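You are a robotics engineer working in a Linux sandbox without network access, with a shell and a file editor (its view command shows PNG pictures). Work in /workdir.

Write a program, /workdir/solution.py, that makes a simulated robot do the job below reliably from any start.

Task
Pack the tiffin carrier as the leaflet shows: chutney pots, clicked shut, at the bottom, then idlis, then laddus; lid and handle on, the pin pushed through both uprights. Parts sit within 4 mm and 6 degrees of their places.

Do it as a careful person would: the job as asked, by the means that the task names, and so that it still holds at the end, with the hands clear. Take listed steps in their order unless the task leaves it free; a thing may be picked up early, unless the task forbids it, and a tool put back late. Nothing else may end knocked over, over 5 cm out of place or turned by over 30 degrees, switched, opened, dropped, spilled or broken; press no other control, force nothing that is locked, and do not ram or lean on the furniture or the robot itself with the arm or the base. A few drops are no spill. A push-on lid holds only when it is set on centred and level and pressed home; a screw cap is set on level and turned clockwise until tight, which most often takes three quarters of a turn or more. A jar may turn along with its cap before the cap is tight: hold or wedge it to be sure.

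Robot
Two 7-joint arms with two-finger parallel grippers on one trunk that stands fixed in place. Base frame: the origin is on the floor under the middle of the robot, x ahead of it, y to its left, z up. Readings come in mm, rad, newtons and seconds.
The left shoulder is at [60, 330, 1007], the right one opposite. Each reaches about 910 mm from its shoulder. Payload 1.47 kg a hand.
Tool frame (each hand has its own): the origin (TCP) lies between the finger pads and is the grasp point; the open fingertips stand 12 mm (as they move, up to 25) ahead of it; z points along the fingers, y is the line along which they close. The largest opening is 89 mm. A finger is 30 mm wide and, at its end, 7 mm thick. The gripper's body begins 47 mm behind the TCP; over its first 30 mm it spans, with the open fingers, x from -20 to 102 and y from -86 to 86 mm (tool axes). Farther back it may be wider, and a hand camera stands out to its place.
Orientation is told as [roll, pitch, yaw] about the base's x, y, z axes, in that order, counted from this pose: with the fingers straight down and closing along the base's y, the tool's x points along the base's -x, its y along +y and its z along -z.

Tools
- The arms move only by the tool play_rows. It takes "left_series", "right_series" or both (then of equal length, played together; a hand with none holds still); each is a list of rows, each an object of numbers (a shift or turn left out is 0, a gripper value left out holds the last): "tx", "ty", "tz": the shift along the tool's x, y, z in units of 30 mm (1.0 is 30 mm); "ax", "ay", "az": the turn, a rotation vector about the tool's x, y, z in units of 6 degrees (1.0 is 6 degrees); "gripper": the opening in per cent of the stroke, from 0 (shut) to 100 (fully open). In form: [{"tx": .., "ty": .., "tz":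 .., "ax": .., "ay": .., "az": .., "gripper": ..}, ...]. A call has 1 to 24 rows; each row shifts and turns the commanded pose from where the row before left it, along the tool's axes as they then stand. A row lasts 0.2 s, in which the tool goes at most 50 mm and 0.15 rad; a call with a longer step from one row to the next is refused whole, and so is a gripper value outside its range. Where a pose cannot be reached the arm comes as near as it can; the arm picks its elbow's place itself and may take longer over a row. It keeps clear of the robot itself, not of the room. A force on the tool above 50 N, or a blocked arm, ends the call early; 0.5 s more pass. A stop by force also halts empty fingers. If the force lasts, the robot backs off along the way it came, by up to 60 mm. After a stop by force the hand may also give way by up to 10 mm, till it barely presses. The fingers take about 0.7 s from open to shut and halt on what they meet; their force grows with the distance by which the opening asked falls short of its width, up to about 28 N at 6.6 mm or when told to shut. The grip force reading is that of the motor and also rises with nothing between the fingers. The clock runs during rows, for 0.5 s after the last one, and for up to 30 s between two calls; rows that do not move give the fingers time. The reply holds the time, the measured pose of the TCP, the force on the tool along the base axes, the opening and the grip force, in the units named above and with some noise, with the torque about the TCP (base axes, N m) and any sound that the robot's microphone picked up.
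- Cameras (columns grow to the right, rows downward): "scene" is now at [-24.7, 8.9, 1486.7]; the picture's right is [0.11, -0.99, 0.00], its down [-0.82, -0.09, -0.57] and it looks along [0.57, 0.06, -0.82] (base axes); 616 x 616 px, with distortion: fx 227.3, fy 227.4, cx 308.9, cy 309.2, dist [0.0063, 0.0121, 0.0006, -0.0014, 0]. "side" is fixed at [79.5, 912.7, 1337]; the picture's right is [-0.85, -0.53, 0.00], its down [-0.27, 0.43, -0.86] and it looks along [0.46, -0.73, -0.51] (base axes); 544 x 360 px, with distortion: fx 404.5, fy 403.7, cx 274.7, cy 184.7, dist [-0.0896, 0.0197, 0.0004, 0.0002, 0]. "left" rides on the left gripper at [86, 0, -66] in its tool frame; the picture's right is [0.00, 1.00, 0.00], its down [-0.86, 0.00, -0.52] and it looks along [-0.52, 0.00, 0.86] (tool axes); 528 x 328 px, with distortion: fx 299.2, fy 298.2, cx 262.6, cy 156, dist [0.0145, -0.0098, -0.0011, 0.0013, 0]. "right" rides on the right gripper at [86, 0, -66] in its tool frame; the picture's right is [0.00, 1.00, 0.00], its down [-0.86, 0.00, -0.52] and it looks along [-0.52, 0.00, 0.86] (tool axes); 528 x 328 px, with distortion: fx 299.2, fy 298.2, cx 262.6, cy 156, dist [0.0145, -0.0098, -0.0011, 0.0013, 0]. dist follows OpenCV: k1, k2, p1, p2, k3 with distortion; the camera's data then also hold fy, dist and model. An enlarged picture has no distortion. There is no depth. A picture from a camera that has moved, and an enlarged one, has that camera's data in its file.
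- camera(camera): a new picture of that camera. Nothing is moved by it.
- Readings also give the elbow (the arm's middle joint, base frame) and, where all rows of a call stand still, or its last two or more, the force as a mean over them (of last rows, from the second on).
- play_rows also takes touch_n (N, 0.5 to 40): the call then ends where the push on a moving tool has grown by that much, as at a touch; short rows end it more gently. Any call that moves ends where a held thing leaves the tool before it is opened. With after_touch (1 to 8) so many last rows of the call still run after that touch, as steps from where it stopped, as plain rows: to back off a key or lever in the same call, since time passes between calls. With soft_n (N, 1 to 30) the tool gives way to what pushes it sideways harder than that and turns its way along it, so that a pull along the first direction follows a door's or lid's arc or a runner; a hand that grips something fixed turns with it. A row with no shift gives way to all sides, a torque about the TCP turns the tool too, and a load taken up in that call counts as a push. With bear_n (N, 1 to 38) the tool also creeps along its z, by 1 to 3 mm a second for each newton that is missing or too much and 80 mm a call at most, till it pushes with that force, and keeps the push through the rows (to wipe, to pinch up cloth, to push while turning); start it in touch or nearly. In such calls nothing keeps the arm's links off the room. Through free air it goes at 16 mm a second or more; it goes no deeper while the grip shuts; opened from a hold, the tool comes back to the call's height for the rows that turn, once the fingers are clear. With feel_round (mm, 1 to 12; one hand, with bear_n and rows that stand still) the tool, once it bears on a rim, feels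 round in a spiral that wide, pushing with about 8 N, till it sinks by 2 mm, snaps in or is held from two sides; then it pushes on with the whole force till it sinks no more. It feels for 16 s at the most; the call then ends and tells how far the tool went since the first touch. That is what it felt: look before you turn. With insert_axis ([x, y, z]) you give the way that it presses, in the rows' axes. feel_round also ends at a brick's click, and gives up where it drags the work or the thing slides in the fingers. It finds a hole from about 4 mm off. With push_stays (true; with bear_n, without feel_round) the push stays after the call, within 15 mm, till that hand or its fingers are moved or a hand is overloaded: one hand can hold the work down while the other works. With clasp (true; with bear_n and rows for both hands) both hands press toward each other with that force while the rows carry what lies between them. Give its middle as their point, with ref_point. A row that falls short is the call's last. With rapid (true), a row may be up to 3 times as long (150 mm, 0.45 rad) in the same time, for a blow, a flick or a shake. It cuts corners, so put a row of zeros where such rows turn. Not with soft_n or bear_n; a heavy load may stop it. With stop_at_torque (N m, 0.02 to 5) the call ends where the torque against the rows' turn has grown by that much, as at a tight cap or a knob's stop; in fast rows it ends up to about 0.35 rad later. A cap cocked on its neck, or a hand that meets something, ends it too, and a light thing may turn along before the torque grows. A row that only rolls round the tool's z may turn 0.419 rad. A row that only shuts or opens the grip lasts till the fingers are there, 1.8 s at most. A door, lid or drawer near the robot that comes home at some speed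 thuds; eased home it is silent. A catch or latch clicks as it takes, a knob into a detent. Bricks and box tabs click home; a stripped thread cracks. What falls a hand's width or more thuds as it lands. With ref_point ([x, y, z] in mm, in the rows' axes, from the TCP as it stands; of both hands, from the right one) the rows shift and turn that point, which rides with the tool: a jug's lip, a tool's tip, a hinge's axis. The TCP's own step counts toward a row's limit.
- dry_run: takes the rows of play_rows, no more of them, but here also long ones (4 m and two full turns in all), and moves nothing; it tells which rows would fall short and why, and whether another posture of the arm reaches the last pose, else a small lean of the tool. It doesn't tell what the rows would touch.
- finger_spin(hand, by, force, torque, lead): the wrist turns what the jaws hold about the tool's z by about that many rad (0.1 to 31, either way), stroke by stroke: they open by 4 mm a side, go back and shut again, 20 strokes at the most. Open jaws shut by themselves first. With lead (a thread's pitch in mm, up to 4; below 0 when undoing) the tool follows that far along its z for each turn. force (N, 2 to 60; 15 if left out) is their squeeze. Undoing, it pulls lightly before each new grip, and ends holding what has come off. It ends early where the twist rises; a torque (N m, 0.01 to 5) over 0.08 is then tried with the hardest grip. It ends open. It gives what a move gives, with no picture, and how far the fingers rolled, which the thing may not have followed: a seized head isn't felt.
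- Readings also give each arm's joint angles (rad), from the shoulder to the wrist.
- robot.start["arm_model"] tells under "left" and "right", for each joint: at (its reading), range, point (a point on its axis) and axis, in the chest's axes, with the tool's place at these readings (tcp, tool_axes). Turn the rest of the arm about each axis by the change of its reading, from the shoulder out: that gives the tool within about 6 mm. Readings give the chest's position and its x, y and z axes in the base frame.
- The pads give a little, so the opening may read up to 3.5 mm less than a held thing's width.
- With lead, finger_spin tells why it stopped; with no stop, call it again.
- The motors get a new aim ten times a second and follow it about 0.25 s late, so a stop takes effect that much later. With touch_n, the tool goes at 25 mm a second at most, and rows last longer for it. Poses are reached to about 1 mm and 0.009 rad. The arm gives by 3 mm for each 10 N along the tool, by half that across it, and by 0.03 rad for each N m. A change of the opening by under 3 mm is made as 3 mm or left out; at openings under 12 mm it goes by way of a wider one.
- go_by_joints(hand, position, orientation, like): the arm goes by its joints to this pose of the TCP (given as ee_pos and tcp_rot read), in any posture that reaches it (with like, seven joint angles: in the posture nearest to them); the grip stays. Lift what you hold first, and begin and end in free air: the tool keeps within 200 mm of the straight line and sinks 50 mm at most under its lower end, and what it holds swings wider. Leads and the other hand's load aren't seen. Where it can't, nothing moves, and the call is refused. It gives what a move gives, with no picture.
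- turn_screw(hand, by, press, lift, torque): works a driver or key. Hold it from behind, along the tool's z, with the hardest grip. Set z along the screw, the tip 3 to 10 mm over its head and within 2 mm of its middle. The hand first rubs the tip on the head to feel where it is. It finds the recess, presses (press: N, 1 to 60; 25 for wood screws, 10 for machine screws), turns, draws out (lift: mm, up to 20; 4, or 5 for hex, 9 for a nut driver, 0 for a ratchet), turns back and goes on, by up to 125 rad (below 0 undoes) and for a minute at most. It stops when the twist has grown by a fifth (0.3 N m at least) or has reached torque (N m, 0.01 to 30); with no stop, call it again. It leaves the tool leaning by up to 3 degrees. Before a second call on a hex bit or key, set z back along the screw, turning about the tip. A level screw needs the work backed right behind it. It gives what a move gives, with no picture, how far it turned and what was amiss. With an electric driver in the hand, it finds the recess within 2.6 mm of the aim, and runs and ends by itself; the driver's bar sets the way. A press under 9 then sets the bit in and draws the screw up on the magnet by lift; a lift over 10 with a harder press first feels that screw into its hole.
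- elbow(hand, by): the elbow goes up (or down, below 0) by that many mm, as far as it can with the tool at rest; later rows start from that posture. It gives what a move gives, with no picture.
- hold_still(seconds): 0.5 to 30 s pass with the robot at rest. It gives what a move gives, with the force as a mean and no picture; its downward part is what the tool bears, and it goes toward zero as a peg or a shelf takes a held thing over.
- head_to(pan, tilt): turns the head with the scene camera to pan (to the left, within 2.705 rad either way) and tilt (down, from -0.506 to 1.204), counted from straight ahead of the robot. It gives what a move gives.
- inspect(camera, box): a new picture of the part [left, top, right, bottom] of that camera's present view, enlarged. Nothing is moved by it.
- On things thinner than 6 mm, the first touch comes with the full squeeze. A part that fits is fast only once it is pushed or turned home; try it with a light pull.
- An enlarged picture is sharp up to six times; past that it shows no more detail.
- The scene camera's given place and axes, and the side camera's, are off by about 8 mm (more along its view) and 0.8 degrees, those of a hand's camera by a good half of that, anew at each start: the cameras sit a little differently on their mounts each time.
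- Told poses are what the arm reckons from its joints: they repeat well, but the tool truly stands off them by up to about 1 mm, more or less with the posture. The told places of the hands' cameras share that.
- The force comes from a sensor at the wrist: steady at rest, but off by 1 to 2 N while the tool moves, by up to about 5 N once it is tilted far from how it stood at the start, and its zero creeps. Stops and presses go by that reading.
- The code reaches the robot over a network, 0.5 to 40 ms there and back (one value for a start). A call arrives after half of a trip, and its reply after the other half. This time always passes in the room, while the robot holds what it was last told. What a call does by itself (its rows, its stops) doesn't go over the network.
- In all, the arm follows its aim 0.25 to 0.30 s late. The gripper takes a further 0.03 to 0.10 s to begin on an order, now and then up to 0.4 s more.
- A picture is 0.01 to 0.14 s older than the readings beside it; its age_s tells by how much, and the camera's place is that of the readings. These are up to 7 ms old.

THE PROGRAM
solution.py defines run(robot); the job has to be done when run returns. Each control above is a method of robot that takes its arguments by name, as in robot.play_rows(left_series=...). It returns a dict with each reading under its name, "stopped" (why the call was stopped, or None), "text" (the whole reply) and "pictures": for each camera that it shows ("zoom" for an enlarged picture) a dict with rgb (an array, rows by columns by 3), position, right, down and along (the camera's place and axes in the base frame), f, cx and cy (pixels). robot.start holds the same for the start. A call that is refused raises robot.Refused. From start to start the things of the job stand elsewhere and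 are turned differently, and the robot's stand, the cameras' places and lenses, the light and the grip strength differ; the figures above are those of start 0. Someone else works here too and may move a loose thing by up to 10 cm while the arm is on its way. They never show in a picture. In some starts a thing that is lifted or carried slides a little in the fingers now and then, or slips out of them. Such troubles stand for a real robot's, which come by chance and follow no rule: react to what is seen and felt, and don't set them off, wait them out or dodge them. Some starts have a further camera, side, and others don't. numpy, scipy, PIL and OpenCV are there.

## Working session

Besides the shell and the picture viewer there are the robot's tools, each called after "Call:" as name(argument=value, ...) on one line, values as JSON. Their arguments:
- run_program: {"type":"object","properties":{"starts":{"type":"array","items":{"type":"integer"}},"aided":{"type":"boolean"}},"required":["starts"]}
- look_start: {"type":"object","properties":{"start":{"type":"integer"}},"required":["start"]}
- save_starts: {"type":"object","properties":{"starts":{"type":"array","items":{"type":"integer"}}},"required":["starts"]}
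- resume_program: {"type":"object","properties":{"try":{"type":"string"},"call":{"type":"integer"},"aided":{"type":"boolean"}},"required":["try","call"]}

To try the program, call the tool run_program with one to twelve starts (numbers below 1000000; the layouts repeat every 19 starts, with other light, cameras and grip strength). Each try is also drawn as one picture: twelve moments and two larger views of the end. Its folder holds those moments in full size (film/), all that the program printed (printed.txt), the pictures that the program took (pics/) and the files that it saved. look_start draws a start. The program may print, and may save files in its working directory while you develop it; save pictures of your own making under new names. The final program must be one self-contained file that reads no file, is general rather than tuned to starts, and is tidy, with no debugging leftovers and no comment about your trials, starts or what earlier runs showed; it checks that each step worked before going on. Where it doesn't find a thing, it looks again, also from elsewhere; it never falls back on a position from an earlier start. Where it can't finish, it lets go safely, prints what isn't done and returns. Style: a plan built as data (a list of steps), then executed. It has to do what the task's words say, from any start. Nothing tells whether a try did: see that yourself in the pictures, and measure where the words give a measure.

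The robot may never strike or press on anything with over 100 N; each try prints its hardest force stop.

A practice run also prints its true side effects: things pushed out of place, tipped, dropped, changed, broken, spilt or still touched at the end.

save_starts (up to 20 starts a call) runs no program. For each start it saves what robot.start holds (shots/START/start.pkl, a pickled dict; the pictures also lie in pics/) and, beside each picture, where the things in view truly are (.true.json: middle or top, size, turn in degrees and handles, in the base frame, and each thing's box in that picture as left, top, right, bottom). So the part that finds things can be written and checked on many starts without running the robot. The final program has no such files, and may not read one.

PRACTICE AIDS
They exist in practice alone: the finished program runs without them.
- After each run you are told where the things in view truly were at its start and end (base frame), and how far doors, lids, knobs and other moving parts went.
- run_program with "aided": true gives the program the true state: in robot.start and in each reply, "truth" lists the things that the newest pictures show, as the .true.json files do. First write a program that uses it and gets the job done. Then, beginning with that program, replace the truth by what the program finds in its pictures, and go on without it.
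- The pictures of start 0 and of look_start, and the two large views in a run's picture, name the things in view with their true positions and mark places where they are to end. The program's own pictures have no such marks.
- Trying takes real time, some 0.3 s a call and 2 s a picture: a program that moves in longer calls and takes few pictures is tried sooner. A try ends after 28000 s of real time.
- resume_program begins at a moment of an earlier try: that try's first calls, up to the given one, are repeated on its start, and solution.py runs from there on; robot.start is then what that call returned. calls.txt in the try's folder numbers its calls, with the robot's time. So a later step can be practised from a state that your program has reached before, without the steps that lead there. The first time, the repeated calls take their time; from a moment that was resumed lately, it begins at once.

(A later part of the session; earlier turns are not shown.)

Call:
run_program(starts=[512,513,514,515,516,517,518,519,520,521,522,523], aided=false)

```text
start 512: the program ran to its end; ended at 894 s after 576 calls; force stops 0; side effects: none; picture: runs/072_start512/film.png
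truly, at the start (base frame, mm): tiffin carrier frame middle [518.0, 61.0, 830.0], turned -96.0 degrees; tiffin tin middle [571.0, 278.0, 764.0], turned -42.0 degrees; tiffin tin middle [594.0, 496.0, 764.0], turned -110.0 degrees; tiffin tin middle [373.0, 439.0, 764.0], turned 79.0 degrees; green chutney pot middle [427.0, 321.0, 755.0], turned -176.0 degrees; small idli middle [632.0, -108.0, 755.0], turned -113.0 degrees; boondi laddu middle [562.0, -85.0, 761.0], turned -113.0 degrees; green chutney pot middle [441.0, 204.0, 755.0], turned -95.0 degrees; small idli middle [602.0, -179.0, 755.0], turned -113.0 degrees; boondi laddu middle [535.0, -151.0, 761.0], turned -113.0 degrees; green chutney pot middle [402.0, 108.0, 755.0], turned -117.0 degrees; small idli middle [572.0, -250.0, 755.0], turned -113.0 degrees; boondi laddu middle [507.0, -217.0, 761.0], turned -113.0 degrees; tiffin lid middle [346.0, -31.0, 749.0], turned 91.0 degrees; tiffin handle middle [398.0, -286.0, 769.0], turned 82.0 degrees; tiffin locking pin middle [328.0, -232.0, 756.0], turned 177.0 degrees
truly, at the end (base frame, mm): tiffin carrier frame middle [517.0, 63.0, 830.0], turned -93.0 degrees; tiffin tin middle [517.0, 61.0, 768.0], turned -93.0 degrees; tiffin tin middle [516.0, 64.0, 856.0], turned -93.0 degrees; tiffin tin middle [516.0, 62.0, 812.0], turned 86.0 degrees; green chutney pot middle [501.0, 38.0, 763.0], turned -112.0 degrees; small idli middle [504.0, 88.0, 803.0], turned 79.0 degrees; boondi laddu middle [505.0, 85.0, 854.0], turned 101.0 degrees; green chutney pot middle [547.0, 60.0, 763.0], turned 149.0 degrees; small idli middle [546.0, 61.0, 803.0], turned -75.0 degrees; boondi laddu middle [540.0, 62.0, 854.0], turned -111.0 degrees; green chutney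 pot middle [505.0, 87.0, 763.0], turned -142.0 degrees; small idli middle [501.0, 39.0, 803.0], turned -51.0 degrees; boondi laddu middle [503.0, 44.0, 854.0], turned -51.0 degrees; tiffin lid middle [515.0, 62.0, 884.0], turned 131.0 degrees; tiffin handle middle [516.0, 63.0, 923.0], turned -93.0 degrees; tiffin locking pin middle [516.0, 54.0, 901.0], turned 177.0 degrees
The carrier is packed.

start 513: the program ran to its end; ended at 940 s after 606 calls; force stops 0; side effects: none; picture: runs/072_start513/film.png
truly, at the start (base frame, mm): tiffin carrier frame middle [632.0, 66.0, 830.0], turned -94.0 degrees; tiffin tin middle [727.0, 236.0, 764.0], turned -114.0 degrees; tiffin tin middle [700.0, 453.0, 764.0], turned -94.0 degrees; tiffin tin middle [532.0, 516.0, 764.0], turned 103.0 degrees; green chutney pot middle [510.0, 304.0, 755.0], turned 73.0 degrees; small idli middle [739.0, -88.0, 755.0], turned -74.0 degrees; boondi laddu middle [670.0, -113.0, 761.0], turned -74.0 degrees; green chutney pot middle [536.0, 184.0, 755.0], turned 71.0 degrees; small idli middle [760.0, -162.0, 755.0], turned -74.0 degrees; boondi laddu middle [690.0, -182.0, 761.0], turned -74.0 degrees; green chutney pot middle [498.0, 87.0, 755.0], turned -150.0 degrees; small idli middle [782.0, -236.0, 755.0], turned -74.0 degrees; boondi laddu middle [710.0, -251.0, 761.0], turned -74.0 degrees; tiffin lid middle [482.0, -44.0, 749.0], turned 0.0 degrees; tiffin handle middle [455.0, -383.0, 769.0], turned -8.0 degrees; tiffin locking pin middle [496.0, -232.0, 756.0], turned -169.0 degrees
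truly, at the end (base frame, mm): tiffin carrier frame middle [503.0, 109.0, 830.0], turned -89.0 degrees; tiffin tin middle [503.0, 110.0, 768.0], turned -90.0 degrees; tiffin tin middle [502.0, 109.0, 812.0], turned 91.0 degrees; tiffin tin middle [502.0, 109.0, 856.0], turned 91.0 degrees; green chutney pot middle [489.0, 84.0, 763.0], turned 132.0 degrees; small idli middle [488.0, 135.0, 803.0], turned 13.0 degrees; boondi laddu middle [490.0, 131.0, 854.0], turned -111.0 degrees; green chutney pot middle [533.0, 110.0, 763.0], turned -34.0 degrees; small idli middle [532.0, 108.0, 803.0], turned -73.0 degrees; boondi laddu middle [526.0, 108.0, 854.0], turned -144.0 degrees; green chutney pot middle [488.0, 135.0, 763.0], turned 161.0 degrees; small idli middle [488.0, 84.0, 803.0], turned -156.0 degrees; boondi laddu middle [491.0, 89.0, 854.0], turned 97.0 degrees; tiffin lid middle [502.0, 109.0, 884.0], turned -180.0 degrees; tiffin handle middle [502.0, 110.0, 923.0], turned 90.0 degrees; tiffin locking pin middle [503.0, 100.0, 901.0], turned -180.0 degrees
The carrier is packed.

start 514: the program ran to its end; ended at 1177 s after 716 calls; force stops 0; side effects: none; picture: runs/072_start514/film.png
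truly, at the start (base frame, mm): tiffin carrier frame middle [677.0, 117.0, 830.0], turned 176.0 degrees; tiffin tin middle [738.0, 301.0, 764.0], turned 12.0 degrees; tiffin tin middle [786.0, 507.0, 764.0], turned -108.0 degrees; tiffin tin middle [521.0, 490.0, 764.0], turned 101.0 degrees; green chutney pot middle [598.0, 315.0, 755.0], turned -78.0 degrees; small idli middle [771.0, -42.0, 755.0], turned -82.0 degrees; boondi laddu middle [699.0, -57.0, 761.0], turned -82.0 degrees; green chutney pot middle [615.0, 233.0, 755.0], turned -58.0 degrees; small idli middle [781.0, -118.0, 755.0], turned -82.0 degrees; boondi laddu middle [709.0, -128.0, 761.0], turned -82.0 degrees; green chutney pot middle [544.0, 116.0, 755.0], turned 3.0 degrees; small idli middle [792.0, -194.0, 755.0], turned -82.0 degrees; boondi laddu middle [719.0, -199.0, 761.0], turned -82.0 degrees; tiffin lid middle [505.0, 9.0, 749.0], turned -96.0 degrees; tiffin handle middle [568.0, -283.0, 769.0], turned 106.0 degrees; tiffin locking pin middle [468.0, -177.0, 756.0], turned 168.0 degrees
truly, at the end (base frame, mm): tiffin carrier frame middle [624.0, 59.0, 830.0], turned 88.0 degrees; tiffin tin middle [623.0, 60.0, 768.0], turned 88.0 degrees; tiffin tin middle [623.0, 58.0, 856.0], turned -92.0 degrees; tiffin tin middle [624.0, 58.0, 812.0], turned -92.0 degrees; green chutney pot middle [606.0, 35.0, 763.0], turned -13.0 degrees; small idli middle [610.0, 85.0, 803.0], turned 10.0 degrees; boondi laddu middle [612.0, 80.0, 854.0], turned -41.0 degrees; green chutney pot middle [652.0, 58.0, 763.0], turned -173.0 degrees; small idli middle [654.0, 57.0, 803.0], turned 106.0 degrees; boondi laddu middle [648.0, 57.0, 854.0], turned -110.0 degrees; green chutney pot middle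 [609.0, 86.0, 763.0], turned -171.0 degrees; small idli middle [608.0, 34.0, 803.0], turned -14.0 degrees; boondi laddu middle [610.0, 38.0, 854.0], turned -107.0 degrees; tiffin lid middle [623.0, 58.0, 884.0], turned 114.0 degrees; tiffin handle middle [624.0, 59.0, 923.0], turned -93.0 degrees; tiffin locking pin middle [624.0, 51.0, 901.0], turned 177.0 degrees
stand the frame within reach: the carrier is not where it was
pack pot 1: the pot is not seen to sit in its place
click on cap 1: the cap slid in the fingers
The carrier is packed.

start 515: the program ran to its end; ended at 1046 s after 655 calls; force stops 0; side effects: none; picture: runs/072_start515/film.png
truly, at the start (base frame, mm): tiffin carrier frame middle [706.0, 132.0, 830.0], turned 157.0 degrees; tiffin tin middle [684.0, 308.0, 764.0], turned -78.0 degrees; tiffin tin middle [657.0, 523.0, 764.0], turned -130.0 degrees; tiffin tin middle [462.0, 560.0, 764.0], turned -30.0 degrees; green chutney pot middle [550.0, 340.0, 755.0], turned -113.0 degrees; small idli middle [714.0, -6.0, 755.0], turned -88.0 degrees; boondi laddu middle [641.0, -14.0, 761.0], turned -88.0 degrees; green chutney pot middle [502.0, 257.0, 755.0], turned -58.0 degrees; small idli middle [717.0, -83.0, 755.0], turned -88.0 degrees; boondi laddu middle [644.0, -86.0, 761.0], turned -88.0 degrees; green chutney pot middle [558.0, 183.0, 755.0], turned -8.0 degrees; small idli middle [720.0, -160.0, 755.0], turned -88.0 degrees; boondi laddu middle [647.0, -158.0, 761.0], turned -88.0 degrees; tiffin lid middle [498.0, 30.0, 749.0], turned -95.0 degrees; tiffin handle middle [651.0, -275.0, 769.0], turned -179.0 degrees; tiffin locking pin middle [504.0, -252.0, 756.0], turned 177.0 degrees
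truly, at the end (base frame, mm): tiffin carrier frame middle [445.0, 214.0, 830.0], turned 90.0 degrees; tiffin tin middle [445.0, 215.0, 768.0], turned -90.0 degrees; tiffin tin middle [445.0, 215.0, 856.0], turned 90.0 degrees; tiffin tin middle [444.0, 213.0, 812.0], turned -90.0 degrees; green chutney pot middle [431.0, 190.0, 763.0], turned -8.0 degrees; small idli middle [429.0, 240.0, 803.0], turned 12.0 degrees; boondi laddu middle [433.0, 235.0, 854.0], turned 120.0 degrees; green chutney pot middle [475.0, 215.0, 763.0], turned -179.0 degrees; small idli middle [475.0, 213.0, 803.0], turned -108.0 degrees; boondi laddu middle [470.0, 214.0, 854.0], turned -37.0 degrees; green chutney pot middle [432.0, 242.0, 763.0], turned -175.0 degrees; small idli middle [430.0, 187.0, 803.0], turned 168.0 degrees; boondi laddu middle [432.0, 193.0, 854.0], turned 24.0 degrees; tiffin lid middle [445.0, 214.0, 884.0], turned -5.0 degrees; tiffin handle middle [445.0, 214.0, 923.0], turned -90.0 degrees; tiffin locking pin middle [444.0, 206.0, 901.0], turned 179.0 degrees
put tin 1 in the frame: the left hand was stopped on its way: stopped in row 6 (left hand): the held thing left the tool; the commanded pose is now the measured one
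pack pot 3: the pot slipped from the fingers
put the handle on: the right hand was stopped on its way: stopped in row 5 (right hand): the held thing left the tool; the commanded pose is now the measured one
The carrier is packed.

start 516: the program ran to its end; ended at 998 s after 625 calls; force stops 0; side effects: none; picture: runs/072_start516/film.png
truly, at the start (base frame, mm): tiffin carrier frame middle [492.0, 125.0, 830.0], turned 2.0 degrees; tiffin tin middle [547.0, 268.0, 764.0], turned 176.0 degrees; tiffin tin middle [653.0, 436.0, 764.0], turned 179.0 degrees; tiffin tin middle [321.0, 561.0, 764.0], turned -38.0 degrees; green chutney pot middle [495.0, 396.0, 755.0], turned -41.0 degrees; small idli middle [622.0, -32.0, 755.0], turned -86.0 degrees; boondi laddu middle [549.0, -42.0, 761.0], turned -86.0 degrees; green chutney pot middle [424.0, 307.0, 755.0], turned -98.0 degrees; small idli middle [627.0, -109.0, 755.0], turned -86.0 degrees; boondi laddu middle [554.0, -114.0, 761.0], turned -86.0 degrees; green chutney pot middle [340.0, 186.0, 755.0], turned 51.0 degrees; small idli middle [632.0, -186.0, 755.0], turned -86.0 degrees; boondi laddu middle [559.0, -185.0, 761.0], turned -86.0 degrees; tiffin lid middle [349.0, 2.0, 749.0], turned -3.0 degrees; tiffin handle middle [507.0, -293.0, 769.0], turned 177.0 degrees; tiffin locking pin middle [246.0, -133.0, 756.0], turned 176.0 degrees
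truly, at the end (base frame, mm): tiffin carrier frame middle [507.0, 102.0, 830.0], turned 92.0 degrees; tiffin tin middle [506.0, 100.0, 768.0], turned 92.0 degrees; tiffin tin middle [506.0, 102.0, 812.0], turned 92.0 degrees; tiffin tin middle [506.0, 102.0, 856.0], turned -88.0 degrees; green chutney pot middle [492.0, 75.0, 763.0], turned 17.0 degrees; small idli middle [491.0, 127.0, 803.0], turned 14.0 degrees; boondi laddu middle [495.0, 122.0, 854.0], turned 179.0 degrees; green chutney pot middle [537.0, 102.0, 763.0], turned 138.0 degrees; small idli middle [537.0, 103.0, 803.0], turned -70.0 degrees; boondi laddu middle [530.0, 104.0, 854.0], turned -106.0 degrees; green chutney pot middle [491.0, 125.0, 763.0], turned 17.0 degrees; small idli middle [492.0, 76.0, 803.0], turned -154.0 degrees; boondi laddu middle [495.0, 81.0, 854.0], turned -10.0 degrees; tiffin lid middle [506.0, 101.0, 884.0], turned 164.0 degrees; tiffin handle middle [507.0, 102.0, 923.0], turned -88.0 degrees; tiffin locking pin middle [508.0, 93.0, 901.0], turned -178.0 degrees
stand the frame within reach: the carrier is not where it was
put the handle on: the right hand was stopped on its way: stopped in row 4 (right hand): the held thing left the tool; the commanded pose is now the measured one
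The carrier is packed.

start 517: the program ran to its end; ended at 1093 s after 679 calls; force stops 0; side effects: none; picture: runs/072_start517/film.png
truly, at the start (base frame, mm): tiffin carrier frame middle [704.0, 22.0, 830.0], turned 153.0 degrees; tiffin tin middle [731.0, 223.0, 764.0], turned 93.0 degrees; tiffin tin middle [729.0, 453.0, 764.0], turned 3.0 degrees; tiffin tin middle [541.0, 356.0, 764.0], turned -155.0 degrees; green chutney pot middle [619.0, 231.0, 755.0], turned -86.0 degrees; small idli middle [718.0, -120.0, 755.0], turned -91.0 degrees; boondi laddu middle [645.0, -123.0, 761.0], turned -91.0 degrees; green chutney pot middle [572.0, 135.0, 755.0], turned -83.0 degrees; small idli middle [716.0, -197.0, 755.0], turned -91.0 degrees; boondi laddu middle [643.0, -195.0, 761.0], turned -91.0 degrees; green chutney pot middle [576.0, 48.0, 755.0], turned -84.0 degrees; small idli middle [715.0, -274.0, 755.0], turned -91.0 degrees; boondi laddu middle [642.0, -267.0, 761.0], turned -91.0 degrees; tiffin lid middle [473.0, -81.0, 749.0], turned -37.0 degrees; tiffin handle middle [640.0, -422.0, 769.0], turned 42.0 degrees; tiffin locking pin middle [495.0, -282.0, 756.0], turned -167.0 degrees
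truly, at the end (base frame, mm): tiffin carrier frame middle [566.0, 42.0, 830.0], turned 89.0 degrees; tiffin tin middle [567.0, 41.0, 768.0], turned 89.0 degrees; tiffin tin middle [566.0, 42.0, 856.0], turned -92.0 degrees; tiffin tin middle [566.0, 41.0, 812.0], turned 89.0 degrees; green chutney pot middle [551.0, 17.0, 763.0], turned 5.0 degrees; small idli middle [551.0, 68.0, 803.0], turned 11.0 degrees; boondi laddu middle [554.0, 63.0, 854.0], turned 176.0 degrees; green chutney pot middle [597.0, 41.0, 763.0], turned -157.0 degrees; small idli middle [596.0, 41.0, 803.0], turned -73.0 degrees; boondi laddu middle [589.0, 41.0, 854.0], turned -109.0 degrees; green chutney pot middle [552.0, 67.0, 763.0], turned 65.0 degrees; small idli middle [551.0, 17.0, 803.0], turned -157.0 degrees; boondi laddu middle [553.0, 22.0, 854.0], turned -13.0 degrees; tiffin lid middle [566.0, 42.0, 884.0], turned -53.0 degrees; tiffin handle middle [566.0, 43.0, 923.0], turned 89.0 degrees; tiffin locking pin middle [566.0, 34.0, 901.0], turned 180.0 degrees
stand the frame within reach: the carrier is not where it was
pack pot 2: no hand can bring the pot to its place
click on cap 1: the cap is not seen to sit in its place
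The carrier is packed.

start 518: the program ran to its end; ended at 1258 s after 762 calls; force stops 0; side effects: none; picture: runs/072_start518/film.png
truly, at the start (base frame, mm): tiffin carrier frame middle [625.0, 24.0, 830.0], turned -72.0 degrees; tiffin tin middle [587.0, 258.0, 764.0], turned -83.0 degrees; tiffin tin middle [604.0, 440.0, 764.0], turned -54.0 degrees; tiffin tin middle [420.0, 398.0, 764.0], turned -107.0 degrees; green chutney pot middle [478.0, 219.0, 755.0], turned -83.0 degrees; small idli middle [626.0, -140.0, 755.0], turned -72.0 degrees; boondi laddu middle [558.0, -167.0, 761.0], turned -72.0 degrees; green chutney pot middle [498.0, 117.0, 755.0], turned -34.0 degrees; small idli middle [650.0, -213.0, 755.0], turned -72.0 degrees; boondi laddu middle [581.0, -236.0, 761.0], turned -72.0 degrees; green chutney pot middle [444.0, 41.0, 755.0], turned -101.0 degrees; small idli middle [674.0, -286.0, 755.0], turned -72.0 degrees; boondi laddu middle [604.0, -304.0, 761.0], turned -72.0 degrees; tiffin lid middle [417.0, -88.0, 749.0], turned -11.0 degrees; tiffin handle middle [442.0, -288.0, 769.0], turned -99.0 degrees; tiffin locking pin middle [372.0, -271.0, 756.0], turned -179.0 degrees
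truly, at the end (base frame, mm): tiffin carrier frame middle [586.0, 6.0, 830.0], turned -90.0 degrees; tiffin tin middle [586.0, 6.0, 768.0], turned 89.0 degrees; tiffin tin middle [586.0, 5.0, 856.0], turned 90.0 degrees; tiffin tin middle [586.0, 7.0, 812.0], turned -89.0 degrees; green chutney pot middle [571.0, -19.0, 763.0], turned -10.0 degrees; small idli middle [571.0, 31.0, 803.0], turned -131.0 degrees; boondi laddu middle [574.0, 26.0, 854.0], turned -168.0 degrees; green chutney pot middle [571.0, 33.0, 763.0], turned -113.0 degrees; small idli middle [616.0, 6.0, 803.0], turned -71.0 degrees; boondi laddu middle [611.0, 5.0, 854.0], turned -107.0 degrees; green chutney pot middle [616.0, 5.0, 763.0], turned 167.0 degrees; small idli middle [572.0, -18.0, 803.0], turned 96.0 degrees; boondi laddu middle [573.0, -16.0, 854.0], turned -12.0 degrees; tiffin lid middle [586.0, 5.0, 884.0], turned 47.0 degrees; tiffin handle middle [585.0, 6.0, 923.0], turned 90.0 degrees; tiffin locking pin middle [585.0, -2.0, 901.0], turned 180.0 degrees
put tin 1 in the frame: the tin does not go down into its place
click on cap 1: the fingers did not close on the cap
put tin 2 in the frame: the left hand was stopped on its way: stopped in row 18 (left hand): the held thing left the tool; the commanded pose is now the measured one
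put tin 3 in the frame: the left hand was stopped on its way: stopped in row 11 (left hand): the held thing left the tool; the commanded pose is now the measured one
put tin 3 in the frame: the left hand was stopped on its way: stopped in row 4 (left hand): the held thing left the tool; the commanded pose is now the measured one
put the lid on: the right hand was stopped on its way: stopped in row 5 (right hand): the held thing left the tool; the commanded pose is now the measured one
The carrier is packed.

start 519: the program ran to its end; ended at 942 s after 599 calls; force stops 0; side effects: none; picture: runs/072_start519/film.png
truly, at the start (base frame, mm): tiffin carrier frame middle [562.0, 43.0, 830.0], turned 87.0 degrees; tiffin tin middle [580.0, 225.0, 764.0], turned -26.0 degrees; tiffin tin middle [645.0, 413.0, 764.0], turned -57.0 degrees; tiffin tin middle [440.0, 415.0, 764.0], turned 103.0 degrees; green chutney pot middle [458.0, 102.0, 755.0], turned -1.0 degrees; small idli middle [577.0, -94.0, 755.0], turned -93.0 degrees; boondi laddu middle [504.0, -95.0, 761.0], turned -93.0 degrees; green chutney pot middle [363.0, 143.0, 755.0], turned -2.0 degrees; small idli middle [573.0, -170.0, 755.0], turned -93.0 degrees; boondi laddu middle [500.0, -167.0, 761.0], turned -93.0 degrees; green chutney pot middle [459.0, 38.0, 755.0], turned -84.0 degrees; small idli middle [569.0, -247.0, 755.0], turned -93.0 degrees; boondi laddu middle [496.0, -239.0, 761.0], turned -93.0 degrees; tiffin lid middle [368.0, -86.0, 749.0], turned 87.0 degrees; tiffin handle middle [693.0, -311.0, 769.0], turned -90.0 degrees; tiffin locking pin middle [375.0, -281.0, 756.0], turned -160.0 degrees
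truly, at the end (base frame, mm): tiffin carrier frame middle [560.0, 43.0, 830.0], turned 88.0 degrees; tiffin tin middle [560.0, 42.0, 768.0], turned -92.0 degrees; tiffin tin middle [559.0, 43.0, 812.0], turned -92.0 degrees; tiffin tin middle [560.0, 44.0, 856.0], turned -91.0 degrees; green chutney pot middle [590.0, 41.0, 763.0], turned -150.0 degrees; small idli middle [547.0, 69.0, 803.0], turned -134.0 degrees; boondi laddu middle [549.0, 64.0, 854.0], turned -113.0 degrees; green chutney pot middle [545.0, 16.0, 763.0], turned 89.0 degrees; small idli middle [590.0, 42.0, 803.0], turned -75.0 degrees; boondi laddu middle [585.0, 42.0, 854.0], turned -111.0 degrees; green chutney pot middle [546.0, 68.0, 763.0], turned -8.0 degrees; small idli middle [544.0, 19.0, 803.0], turned -50.0 degrees; boondi laddu middle [548.0, 23.0, 854.0], turned -51.0 degrees; tiffin lid middle [560.0, 43.0, 884.0], turned -110.0 degrees; tiffin handle middle [560.0, 43.0, 923.0], turned 88.0 degrees; tiffin locking pin middle [560.0, 34.0, 901.0], turned 177.0 degrees
pack pot 2: the fingers did not close on the pot
The carrier is packed.

start 520: the program ran to its end; ended at 939 s after 604 calls; force stops 0; side effects: none; picture: runs/072_start520/film.png
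truly, at the start (base frame, mm): tiffin carrier frame middle [619.0, 103.0, 830.0], turned 140.0 degrees; tiffin tin middle [580.0, 296.0, 764.0], turned 133.0 degrees; tiffin tin middle [634.0, 500.0, 764.0], turned -60.0 degrees; tiffin tin middle [358.0, 444.0, 764.0], turned 83.0 degrees; green chutney pot middle [413.0, 298.0, 755.0], turned -133.0 degrees; small idli middle [619.0, -72.0, 755.0], turned -87.0 degrees; boondi laddu middle [546.0, -81.0, 761.0], turned -87.0 degrees; green chutney pot middle [396.0, 225.0, 755.0], turned -81.0 degrees; small idli middle [622.0, -149.0, 755.0], turned -87.0 degrees; boondi laddu middle [550.0, -153.0, 761.0], turned -87.0 degrees; green chutney pot middle [470.0, 142.0, 755.0], turned 0.0 degrees; small idli middle [626.0, -226.0, 755.0], turned -87.0 degrees; boondi laddu middle [553.0, -225.0, 761.0], turned -87.0 degrees; tiffin lid middle [395.0, -34.0, 749.0], turned -155.0 degrees; tiffin handle middle [426.0, -238.0, 769.0], turned 64.0 degrees; tiffin locking pin middle [334.0, -223.0, 756.0], turned -179.0 degrees
truly, at the end (base frame, mm): tiffin carrier frame middle [550.0, 55.0, 830.0], turned 92.0 degrees; tiffin tin middle [550.0, 54.0, 768.0], turned 91.0 degrees; tiffin tin middle [550.0, 54.0, 856.0], turned -88.0 degrees; tiffin tin middle [550.0, 55.0, 812.0], turned 91.0 degrees; green chutney pot middle [536.0, 30.0, 763.0], turned -61.0 degrees; small idli middle [535.0, 80.0, 803.0], turned -130.0 degrees; boondi laddu middle [538.0, 75.0, 854.0], turned -109.0 degrees; green chutney pot middle [581.0, 56.0, 763.0], turned 66.0 degrees; small idli middle [581.0, 56.0, 803.0], turned -70.0 degrees; boondi laddu middle [574.0, 55.0, 854.0], turned -107.0 degrees; green chutney pot middle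 [536.0, 80.0, 763.0], turned 70.0 degrees; small idli middle [536.0, 30.0, 803.0], turned -46.0 degrees; boondi laddu middle [538.0, 33.0, 854.0], turned -46.0 degrees; tiffin lid middle [549.0, 55.0, 884.0], turned 11.0 degrees; tiffin handle middle [550.0, 56.0, 923.0], turned -89.0 degrees; tiffin locking pin middle [550.0, 47.0, 901.0], turned -179.0 degrees
The carrier is packed.

start 521: the program ran to its end; ended at 979 s after 628 calls; force stops 0; side effects: none; picture: runs/072_start521/film.png
truly, at the start (base frame, mm): tiffin carrier frame middle [733.0, 138.0, 830.0], turned 107.0 degrees; tiffin tin middle [674.0, 301.0, 764.0], turned -90.0 degrees; tiffin tin middle [774.0, 512.0, 764.0], turned -84.0 degrees; tiffin tin middle [492.0, 507.0, 764.0], turned -163.0 degrees; green chutney pot middle [547.0, 239.0, 755.0], turned 83.0 degrees; small idli middle [777.0, -42.0, 755.0], turned -93.0 degrees; boondi laddu middle [704.0, -43.0, 761.0], turned -93.0 degrees; green chutney pot middle [476.0, 217.0, 755.0], turned -96.0 degrees; small idli middle [773.0, -119.0, 755.0], turned -93.0 degrees; boondi laddu middle [700.0, -115.0, 761.0], turned -93.0 degrees; green chutney pot middle [559.0, 44.0, 755.0], turned -163.0 degrees; small idli middle [769.0, -196.0, 755.0], turned -93.0 degrees; boondi laddu middle [696.0, -187.0, 761.0], turned -93.0 degrees; tiffin lid middle [539.0, -70.0, 749.0], turned -93.0 degrees; tiffin handle middle [600.0, -235.0, 769.0], turned -98.0 degrees; tiffin locking pin middle [417.0, -104.0, 756.0], turned 169.0 degrees
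truly, at the end (base frame, mm): tiffin carrier frame middle [506.0, 108.0, 830.0], turned 91.0 degrees; tiffin tin middle [505.0, 107.0, 768.0], turned 91.0 degrees; tiffin tin middle [505.0, 108.0, 856.0], turned 92.0 degrees; tiffin tin middle [505.0, 108.0, 812.0], turned 92.0 degrees; green chutney pot middle [490.0, 133.0, 763.0], turned -17.0 degrees; small idli middle [489.0, 134.0, 803.0], turned 14.0 degrees; boondi laddu middle [492.0, 129.0, 854.0], turned 14.0 degrees; green chutney pot middle [535.0, 108.0, 763.0], turned -45.0 degrees; small idli middle [491.0, 82.0, 803.0], turned 170.0 degrees; boondi laddu middle [530.0, 108.0, 854.0], turned -106.0 degrees; green chutney pot middle [491.0, 82.0, 763.0], turned -9.0 degrees; small idli middle [535.0, 108.0, 803.0], turned -106.0 degrees; boondi laddu middle [494.0, 86.0, 854.0], turned -154.0 degrees; tiffin lid middle [506.0, 108.0, 884.0], turned -62.0 degrees; tiffin handle middle [505.0, 108.0, 923.0], turned 91.0 degrees; tiffin locking pin middle [506.0, 99.0, 901.0], turned -179.0 degrees
The carrier is packed.

start 522: the program ran to its end; ended at 1128 s after 705 calls; force stops 0; side effects: none; picture: runs/072_start522/film.png
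truly, at the start (base frame, mm): tiffin carrier frame middle [702.0, 71.0, 830.0], turned 145.0 degrees; tiffin tin middle [776.0, 262.0, 764.0], turned 26.0 degrees; tiffin tin middle [677.0, 455.0, 764.0], turned -18.0 degrees; tiffin tin middle [490.0, 483.0, 764.0], turned -35.0 degrees; green chutney pot middle [628.0, 235.0, 755.0], turned -39.0 degrees; small idli middle [750.0, -91.0, 755.0], turned -99.0 degrees; boondi laddu middle [677.0, -85.0, 761.0], turned -99.0 degrees; green chutney pot middle [555.0, 158.0, 755.0], turned -94.0 degrees; small idli middle [738.0, -167.0, 755.0], turned -99.0 degrees; boondi laddu middle [666.0, -156.0, 761.0], turned -99.0 degrees; green chutney pot middle [525.0, 54.0, 755.0], turned -114.0 degrees; small idli middle [726.0, -243.0, 755.0], turned -99.0 degrees; boondi laddu middle [655.0, -227.0, 761.0], turned -99.0 degrees; tiffin lid middle [521.0, -53.0, 749.0], turned -87.0 degrees; tiffin handle middle [555.0, -278.0, 769.0], turned 103.0 degrees; tiffin locking pin middle [474.0, -225.0, 756.0], turned 177.0 degrees
truly, at the end (base frame, mm): tiffin carrier frame middle [509.0, 134.0, 830.0], turned 91.0 degrees; tiffin tin middle [508.0, 135.0, 768.0], turned 91.0 degrees; tiffin tin middle [509.0, 135.0, 856.0], turned -88.0 degrees; tiffin tin middle [509.0, 134.0, 812.0], turned -88.0 degrees; green chutney pot middle [493.0, 110.0, 763.0], turned 31.0 degrees; small idli middle [492.0, 160.0, 803.0], turned 13.0 degrees; boondi laddu middle [495.0, 156.0, 854.0], turned -2.0 degrees; green chutney pot middle [537.0, 135.0, 763.0], turned 171.0 degrees; small idli middle [539.0, 135.0, 803.0], turned -107.0 degrees; boondi laddu middle [532.0, 135.0, 854.0], turned 110.0 degrees; green chutney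 pot middle [493.0, 160.0, 763.0], turned -163.0 degrees; small idli middle [493.0, 109.0, 803.0], turned 98.0 degrees; boondi laddu middle [494.0, 114.0, 854.0], turned -49.0 degrees; tiffin lid middle [508.0, 136.0, 884.0], turned -61.0 degrees; tiffin handle middle [508.0, 134.0, 923.0], turned -89.0 degrees; tiffin locking pin middle [509.0, 126.0, 901.0], turned -178.0 degrees
click on cap 2: the cap slid in the fingers
pack idli 3: the idli is not where it was
pack laddu 3: the laddu slipped from the fingers
put the lid on: the lid slipped from the fingers
The carrier is packed.

start 523: the program ran to its end; ended at 993 s after 640 calls; force stops 0; side effects: none; picture: runs/072_start523/film.png
truly, at the start (base frame, mm): tiffin carrier frame middle [687.0, 104.0, 830.0], turned 72.0 degrees; tiffin tin middle [665.0, 265.0, 764.0], turned 174.0 degrees; tiffin tin middle [679.0, 433.0, 764.0], turned -24.0 degrees; tiffin tin middle [478.0, 418.0, 764.0], turned 89.0 degrees; green chutney pot middle [535.0, 266.0, 755.0], turned 14.0 degrees; small idli middle [726.0, -93.0, 755.0], turned -81.0 degrees; boondi laddu middle [655.0, -109.0, 761.0], turned -81.0 degrees; green chutney pot middle [529.0, 188.0, 755.0], turned -85.0 degrees; small idli middle [739.0, -169.0, 755.0], turned -81.0 degrees; boondi laddu middle [667.0, -180.0, 761.0], turned -81.0 degrees; green chutney pot middle [519.0, 76.0, 755.0], turned -16.0 degrees; small idli middle [751.0, -244.0, 755.0], turned -81.0 degrees; boondi laddu middle [678.0, -251.0, 761.0], turned -81.0 degrees; tiffin lid middle [485.0, -50.0, 749.0], turned -90.0 degrees; tiffin handle middle [549.0, -198.0, 769.0], turned -73.0 degrees; tiffin locking pin middle [426.0, -251.0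, 756.0], turned 178.0 degrees
truly, at the end (base frame, mm): tiffin carrier frame middle [528.0, 95.0, 830.0], turned 90.0 degrees; tiffin tin middle [528.0, 95.0, 768.0], turned 89.0 degrees; tiffin tin middle [528.0, 96.0, 856.0], turned -90.0 degrees; tiffin tin middle [527.0, 95.0, 812.0], turned 90.0 degrees; green chutney pot middle [514.0, 71.0, 763.0], turned 79.0 degrees; small idli middle [513.0, 120.0, 803.0], turned -24.0 degrees; boondi laddu middle [515.0, 116.0, 854.0], turned -147.0 degrees; green chutney pot middle [558.0, 95.0, 763.0], turned 56.0 degrees; small idli middle [558.0, 95.0, 803.0], turned -71.0 degrees; boondi laddu middle [552.0, 95.0, 854.0], turned -108.0 degrees; green chutney pot middle [514.0, 121.0, 763.0], turned -27.0 degrees; small idli middle [513.0, 70.0, 803.0], turned 97.0 degrees; boondi laddu middle [515.0, 75.0, 854.0], turned -119.0 degrees; tiffin lid middle [528.0, 95.0, 884.0], turned 90.0 degrees; tiffin handle middle [528.0, 96.0, 923.0], turned 89.0 degrees; tiffin locking pin middle [528.0, 88.0, 901.0], turned 179.0 degrees
click on cap 1: the fingers did not close on the cap
The carrier is packed.
```

```bash
cd /workdir && wc -l solution.py && python3 -m py_compile solution.py && echo compiled && grep -nE "open\(|pickle|truth|json|imwrite|\.save\(|np\.load|TODO|debug" solution.py; ls runs | tail -16; ls runs/072_start518; echo; for s in $(seq 512 523); do echo "== $s"; cat runs/072_start$s/printed.txt | tail -25; done; cat /tmp/fin.py
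```

```text
2482 solution.py
compiled
069_start152
069_start153
070_start142
071_start147
072_start512
072_start513
072_start514
072_start515
072_start516
072_start517
072_start518
072_start519
072_start520
072_start521
072_start522
072_start523
calls.txt
film
film.png
pics
printed.txt
solution.py

== 512
The carrier is packed.
== 513
The carrier is packed.
== 514
stand the frame within reach: the carrier is not where it was
pack pot 1: the pot is not seen to sit in its place
click on cap 1: the cap slid in the fingers
The carrier is packed.
== 515
put tin 1 in the frame: the left hand was stopped on its way: stopped in row 6 (left hand): the held thing left the tool; the commanded pose is now the measured one
pack pot 3: the pot slipped from the fingers
put the handle on: the right hand was stopped on its way: stopped in row 5 (right hand): the held thing left the tool; the commanded pose is now the measured one
The carrier is packed.
== 516
stand the frame within reach: the carrier is not where it was
put the handle on: the right hand was stopped on its way: stopped in row 4 (right hand): the held thing left the tool; the commanded pose is now the measured one
The carrier is packed.
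== 517
stand the frame within reach: the carrier is not where it was
pack pot 2: no hand can bring the pot to its place
click on cap 1: the cap is not seen to sit in its place
The carrier is packed.
== 518
put tin 1 in the frame: the tin does not go down into its place
click on cap 1: the fingers did not close on the cap
put tin 2 in the frame: the left hand was stopped on its way: stopped in row 18 (left hand): the held thing left the tool; the commanded pose is now the measured one
put tin 3 in the frame: the left hand was stopped on its way: stopped in row 11 (left hand): the held thing left the tool; the commanded pose is now the measured one
put tin 3 in the frame: the left hand was stopped on its way: stopped in row 4 (left hand): the held thing left the tool; the commanded pose is now the measured one
put the lid on: the right hand was stopped on its way: stopped in row 5 (right hand): the held thing left the tool; the commanded pose is now the measured one
The carrier is packed.
== 519
pack pot 2: the fingers did not close on the pot
The carrier is packed.
== 520
The carrier is packed.
== 521
The carrier is packed.
== 522
click on cap 2: the cap slid in the fingers
pack idli 3: the idli is not where it was
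pack laddu 3: the laddu slipped from the fingers
put the lid on: the lid slipped from the fingers
The carrier is packed.
== 523
click on cap 1: the fingers did not close on the cap
The carrier is packed.
import numpy as np,sys
# frame x y yaw | tins x y yaw | pots | idlis | laddus | lid | handle x y yaw | pin x y yaw
def check(D):
  for s,d in D.items():
    f=np.array(d[0][:2],float); yaw=(d[0][2]%180)-180; c,n=np.cos(np.radians(yaw)),np.sin(np.radians(yaw)); R=np.array([[c,-n],[n,c]])
    w=lambda a:abs((a-yaw+90)%180-90)
    def ring(P,r): 
        S=[f+R@(r*np.array([np.cos(np.radians(a)),np.sin(np.radians(a))])) for a in (90,210,330)]
        return max(min(np.linalg.norm(np.array(p)-q) for p in P) for q in S)
    e=dict(tin=max(np.linalg.norm(np.array(t[:2])-f) for t in d[1]),pot=ring(d[2],29.6),idli=ring(d[3],29.3),laddu=ring(d[4],24),lid=np.linalg.norm(d[5]-f),handle=np.linalg.norm(d[6][:2]-f),pin=np.linalg.norm(d[7][:2]-f-R@[7.7,0]))
    a=max([w(t[2]) for t in d[1]]+[w(d[6][2]),w(d[7][2]+90)])
    print(s,' '.join(f'{k} {v:.1f}' for k,v in e.items()),'| worst turn',a,'OK' if max(e.values())<4 and a<6 else 'BAD')
```

View /workdir/runs/072_start518/film.png

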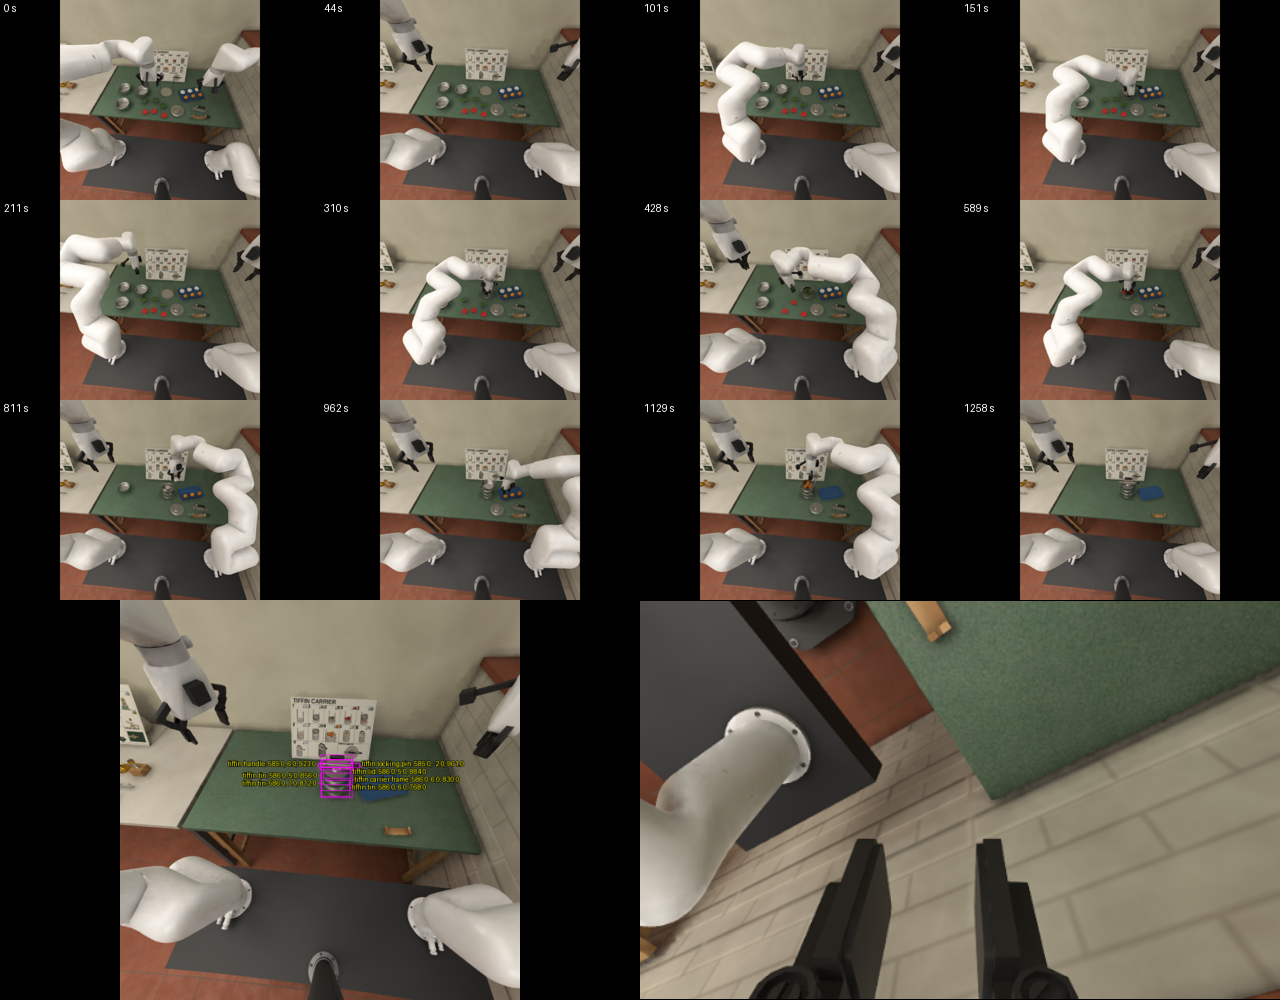

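```bash
cd /workdir && cmp solution.py runs/072_start518/solution.py && echo "same file as batch 072"; cat /tmp/fin068.py | head -20
```

```text
same file as batch 072
exec(open('/tmp/fin.py').read())
check({
500:[(562,43,87),[(563,43,-93),(562,44,87),(562,44,-92)],[(594,41),(549,19),(550,69)],[(548,70),(592,41),(546,19)],[(551,65),(587,43),(549,23)],(561,43),(563,42,87),(563,35,177)],
501:[(551,54,92),[(553,53,92),(551,55,-87),(552,54,92)],[(540,28),(583,55),(536,78)],[(537,80),(582,55),(538,29)],[(538,75),(576,56),(540,33)],(551,55),(552,55,92),(552,47,-178)],
502:[(506,102,89),[(506,103,89),(507,103,90),(506,102,90)],[(492,130),(536,103),(491,78)],[(491,129),(492,78),(536,102)],[(494,123),(531,103),(495,83)],(506,103),(506,103,89),(506,95,179)],
503:[(517,136,90),[(519,135,-90),(517,137,90),(518,135,-89)],[(505,110),(549,135),(504,160)],[(503,161),(547,136),(504,110)],[(506,157),(541,136),(506,116)],(518,136),(518,136,-90),(518,128,-180)],
504:[(530,95,90),[(530,95,91),(529,96,-89),(531,95,90)],[(515,69),(559,94),(516,120)],[(516,121),(559,95),(516,71)],[(517,117),(554,96),(517,75)],(529,95),(529,96,89),(530,88,1)],
505:[(595,-11,90),[(595,-11,-90),(595,-11,91),(595,-11,89)],[(580,14),(581,-37),(625,-11)],[(580,15),(625,-11),(580,-36)],[(583,10),(619,-11),(582,-31)],(595,-11),(595,-10,90),(595,-18,-180)],
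506:[(537,71,-90),[(538,70,-90),(537,70,91),(537,70,-90)],[(568,69),(523,94),(523,43)],[(522,96),(568,71),(523,45)],[(525,91),(560,71),(525,50)],(536,71),(537,72,90),(538,63,-180)],
507:[(479,149,-89),[(480,149,91),(479,148,-88),(479,148,-89)],[(468,124),(510,150),(465,175)],[(464,174),(508,148),(465,124)],[(466,169),(502,149),(467,128)],(478,149),(478,148,-89),(479,140,-179)],
508:[(527,90,-92),[(528,89,-92),(527,88,87),(527,90,87)],[(512,64),(558,87),(515,114)],[(513,116),(557,89),(512,65)],[(516,110),(551,89),(515,68)],(527,89),(528,90,-92),(527,82,178)],
509:[(579,-11,90),[(578,-12,-90),(579,-11,-90),(578,-12,89)],[(608,-12),(562,-37),(564,15)],[(564,15),(609,-11),(564,-36)],[(567,10),(603,-12),(566,-33)],(578,-11),(578,-11,-90),(579,-20,179)],
510:[(551,104,-91),[(552,105,-90),(551,104,-92),(551,105,-91)],[(538,79),(582,105),(538,130)],[(536,131),(581,105),(537,80)],[(540,126),(574,104),(538,83)],(550,104),(551,105,89),(552,97,179)],
511:[(585,36,-90),[(586,36,-90),(585,38,-90),(586,37,90)],[(571,11),(616,37),(572,63)],[(571,62),(616,37),(571,12)],[(574,59),(610,38),(573,16)],(585,37),(585,37,-91),(585,29,180)],
})
```

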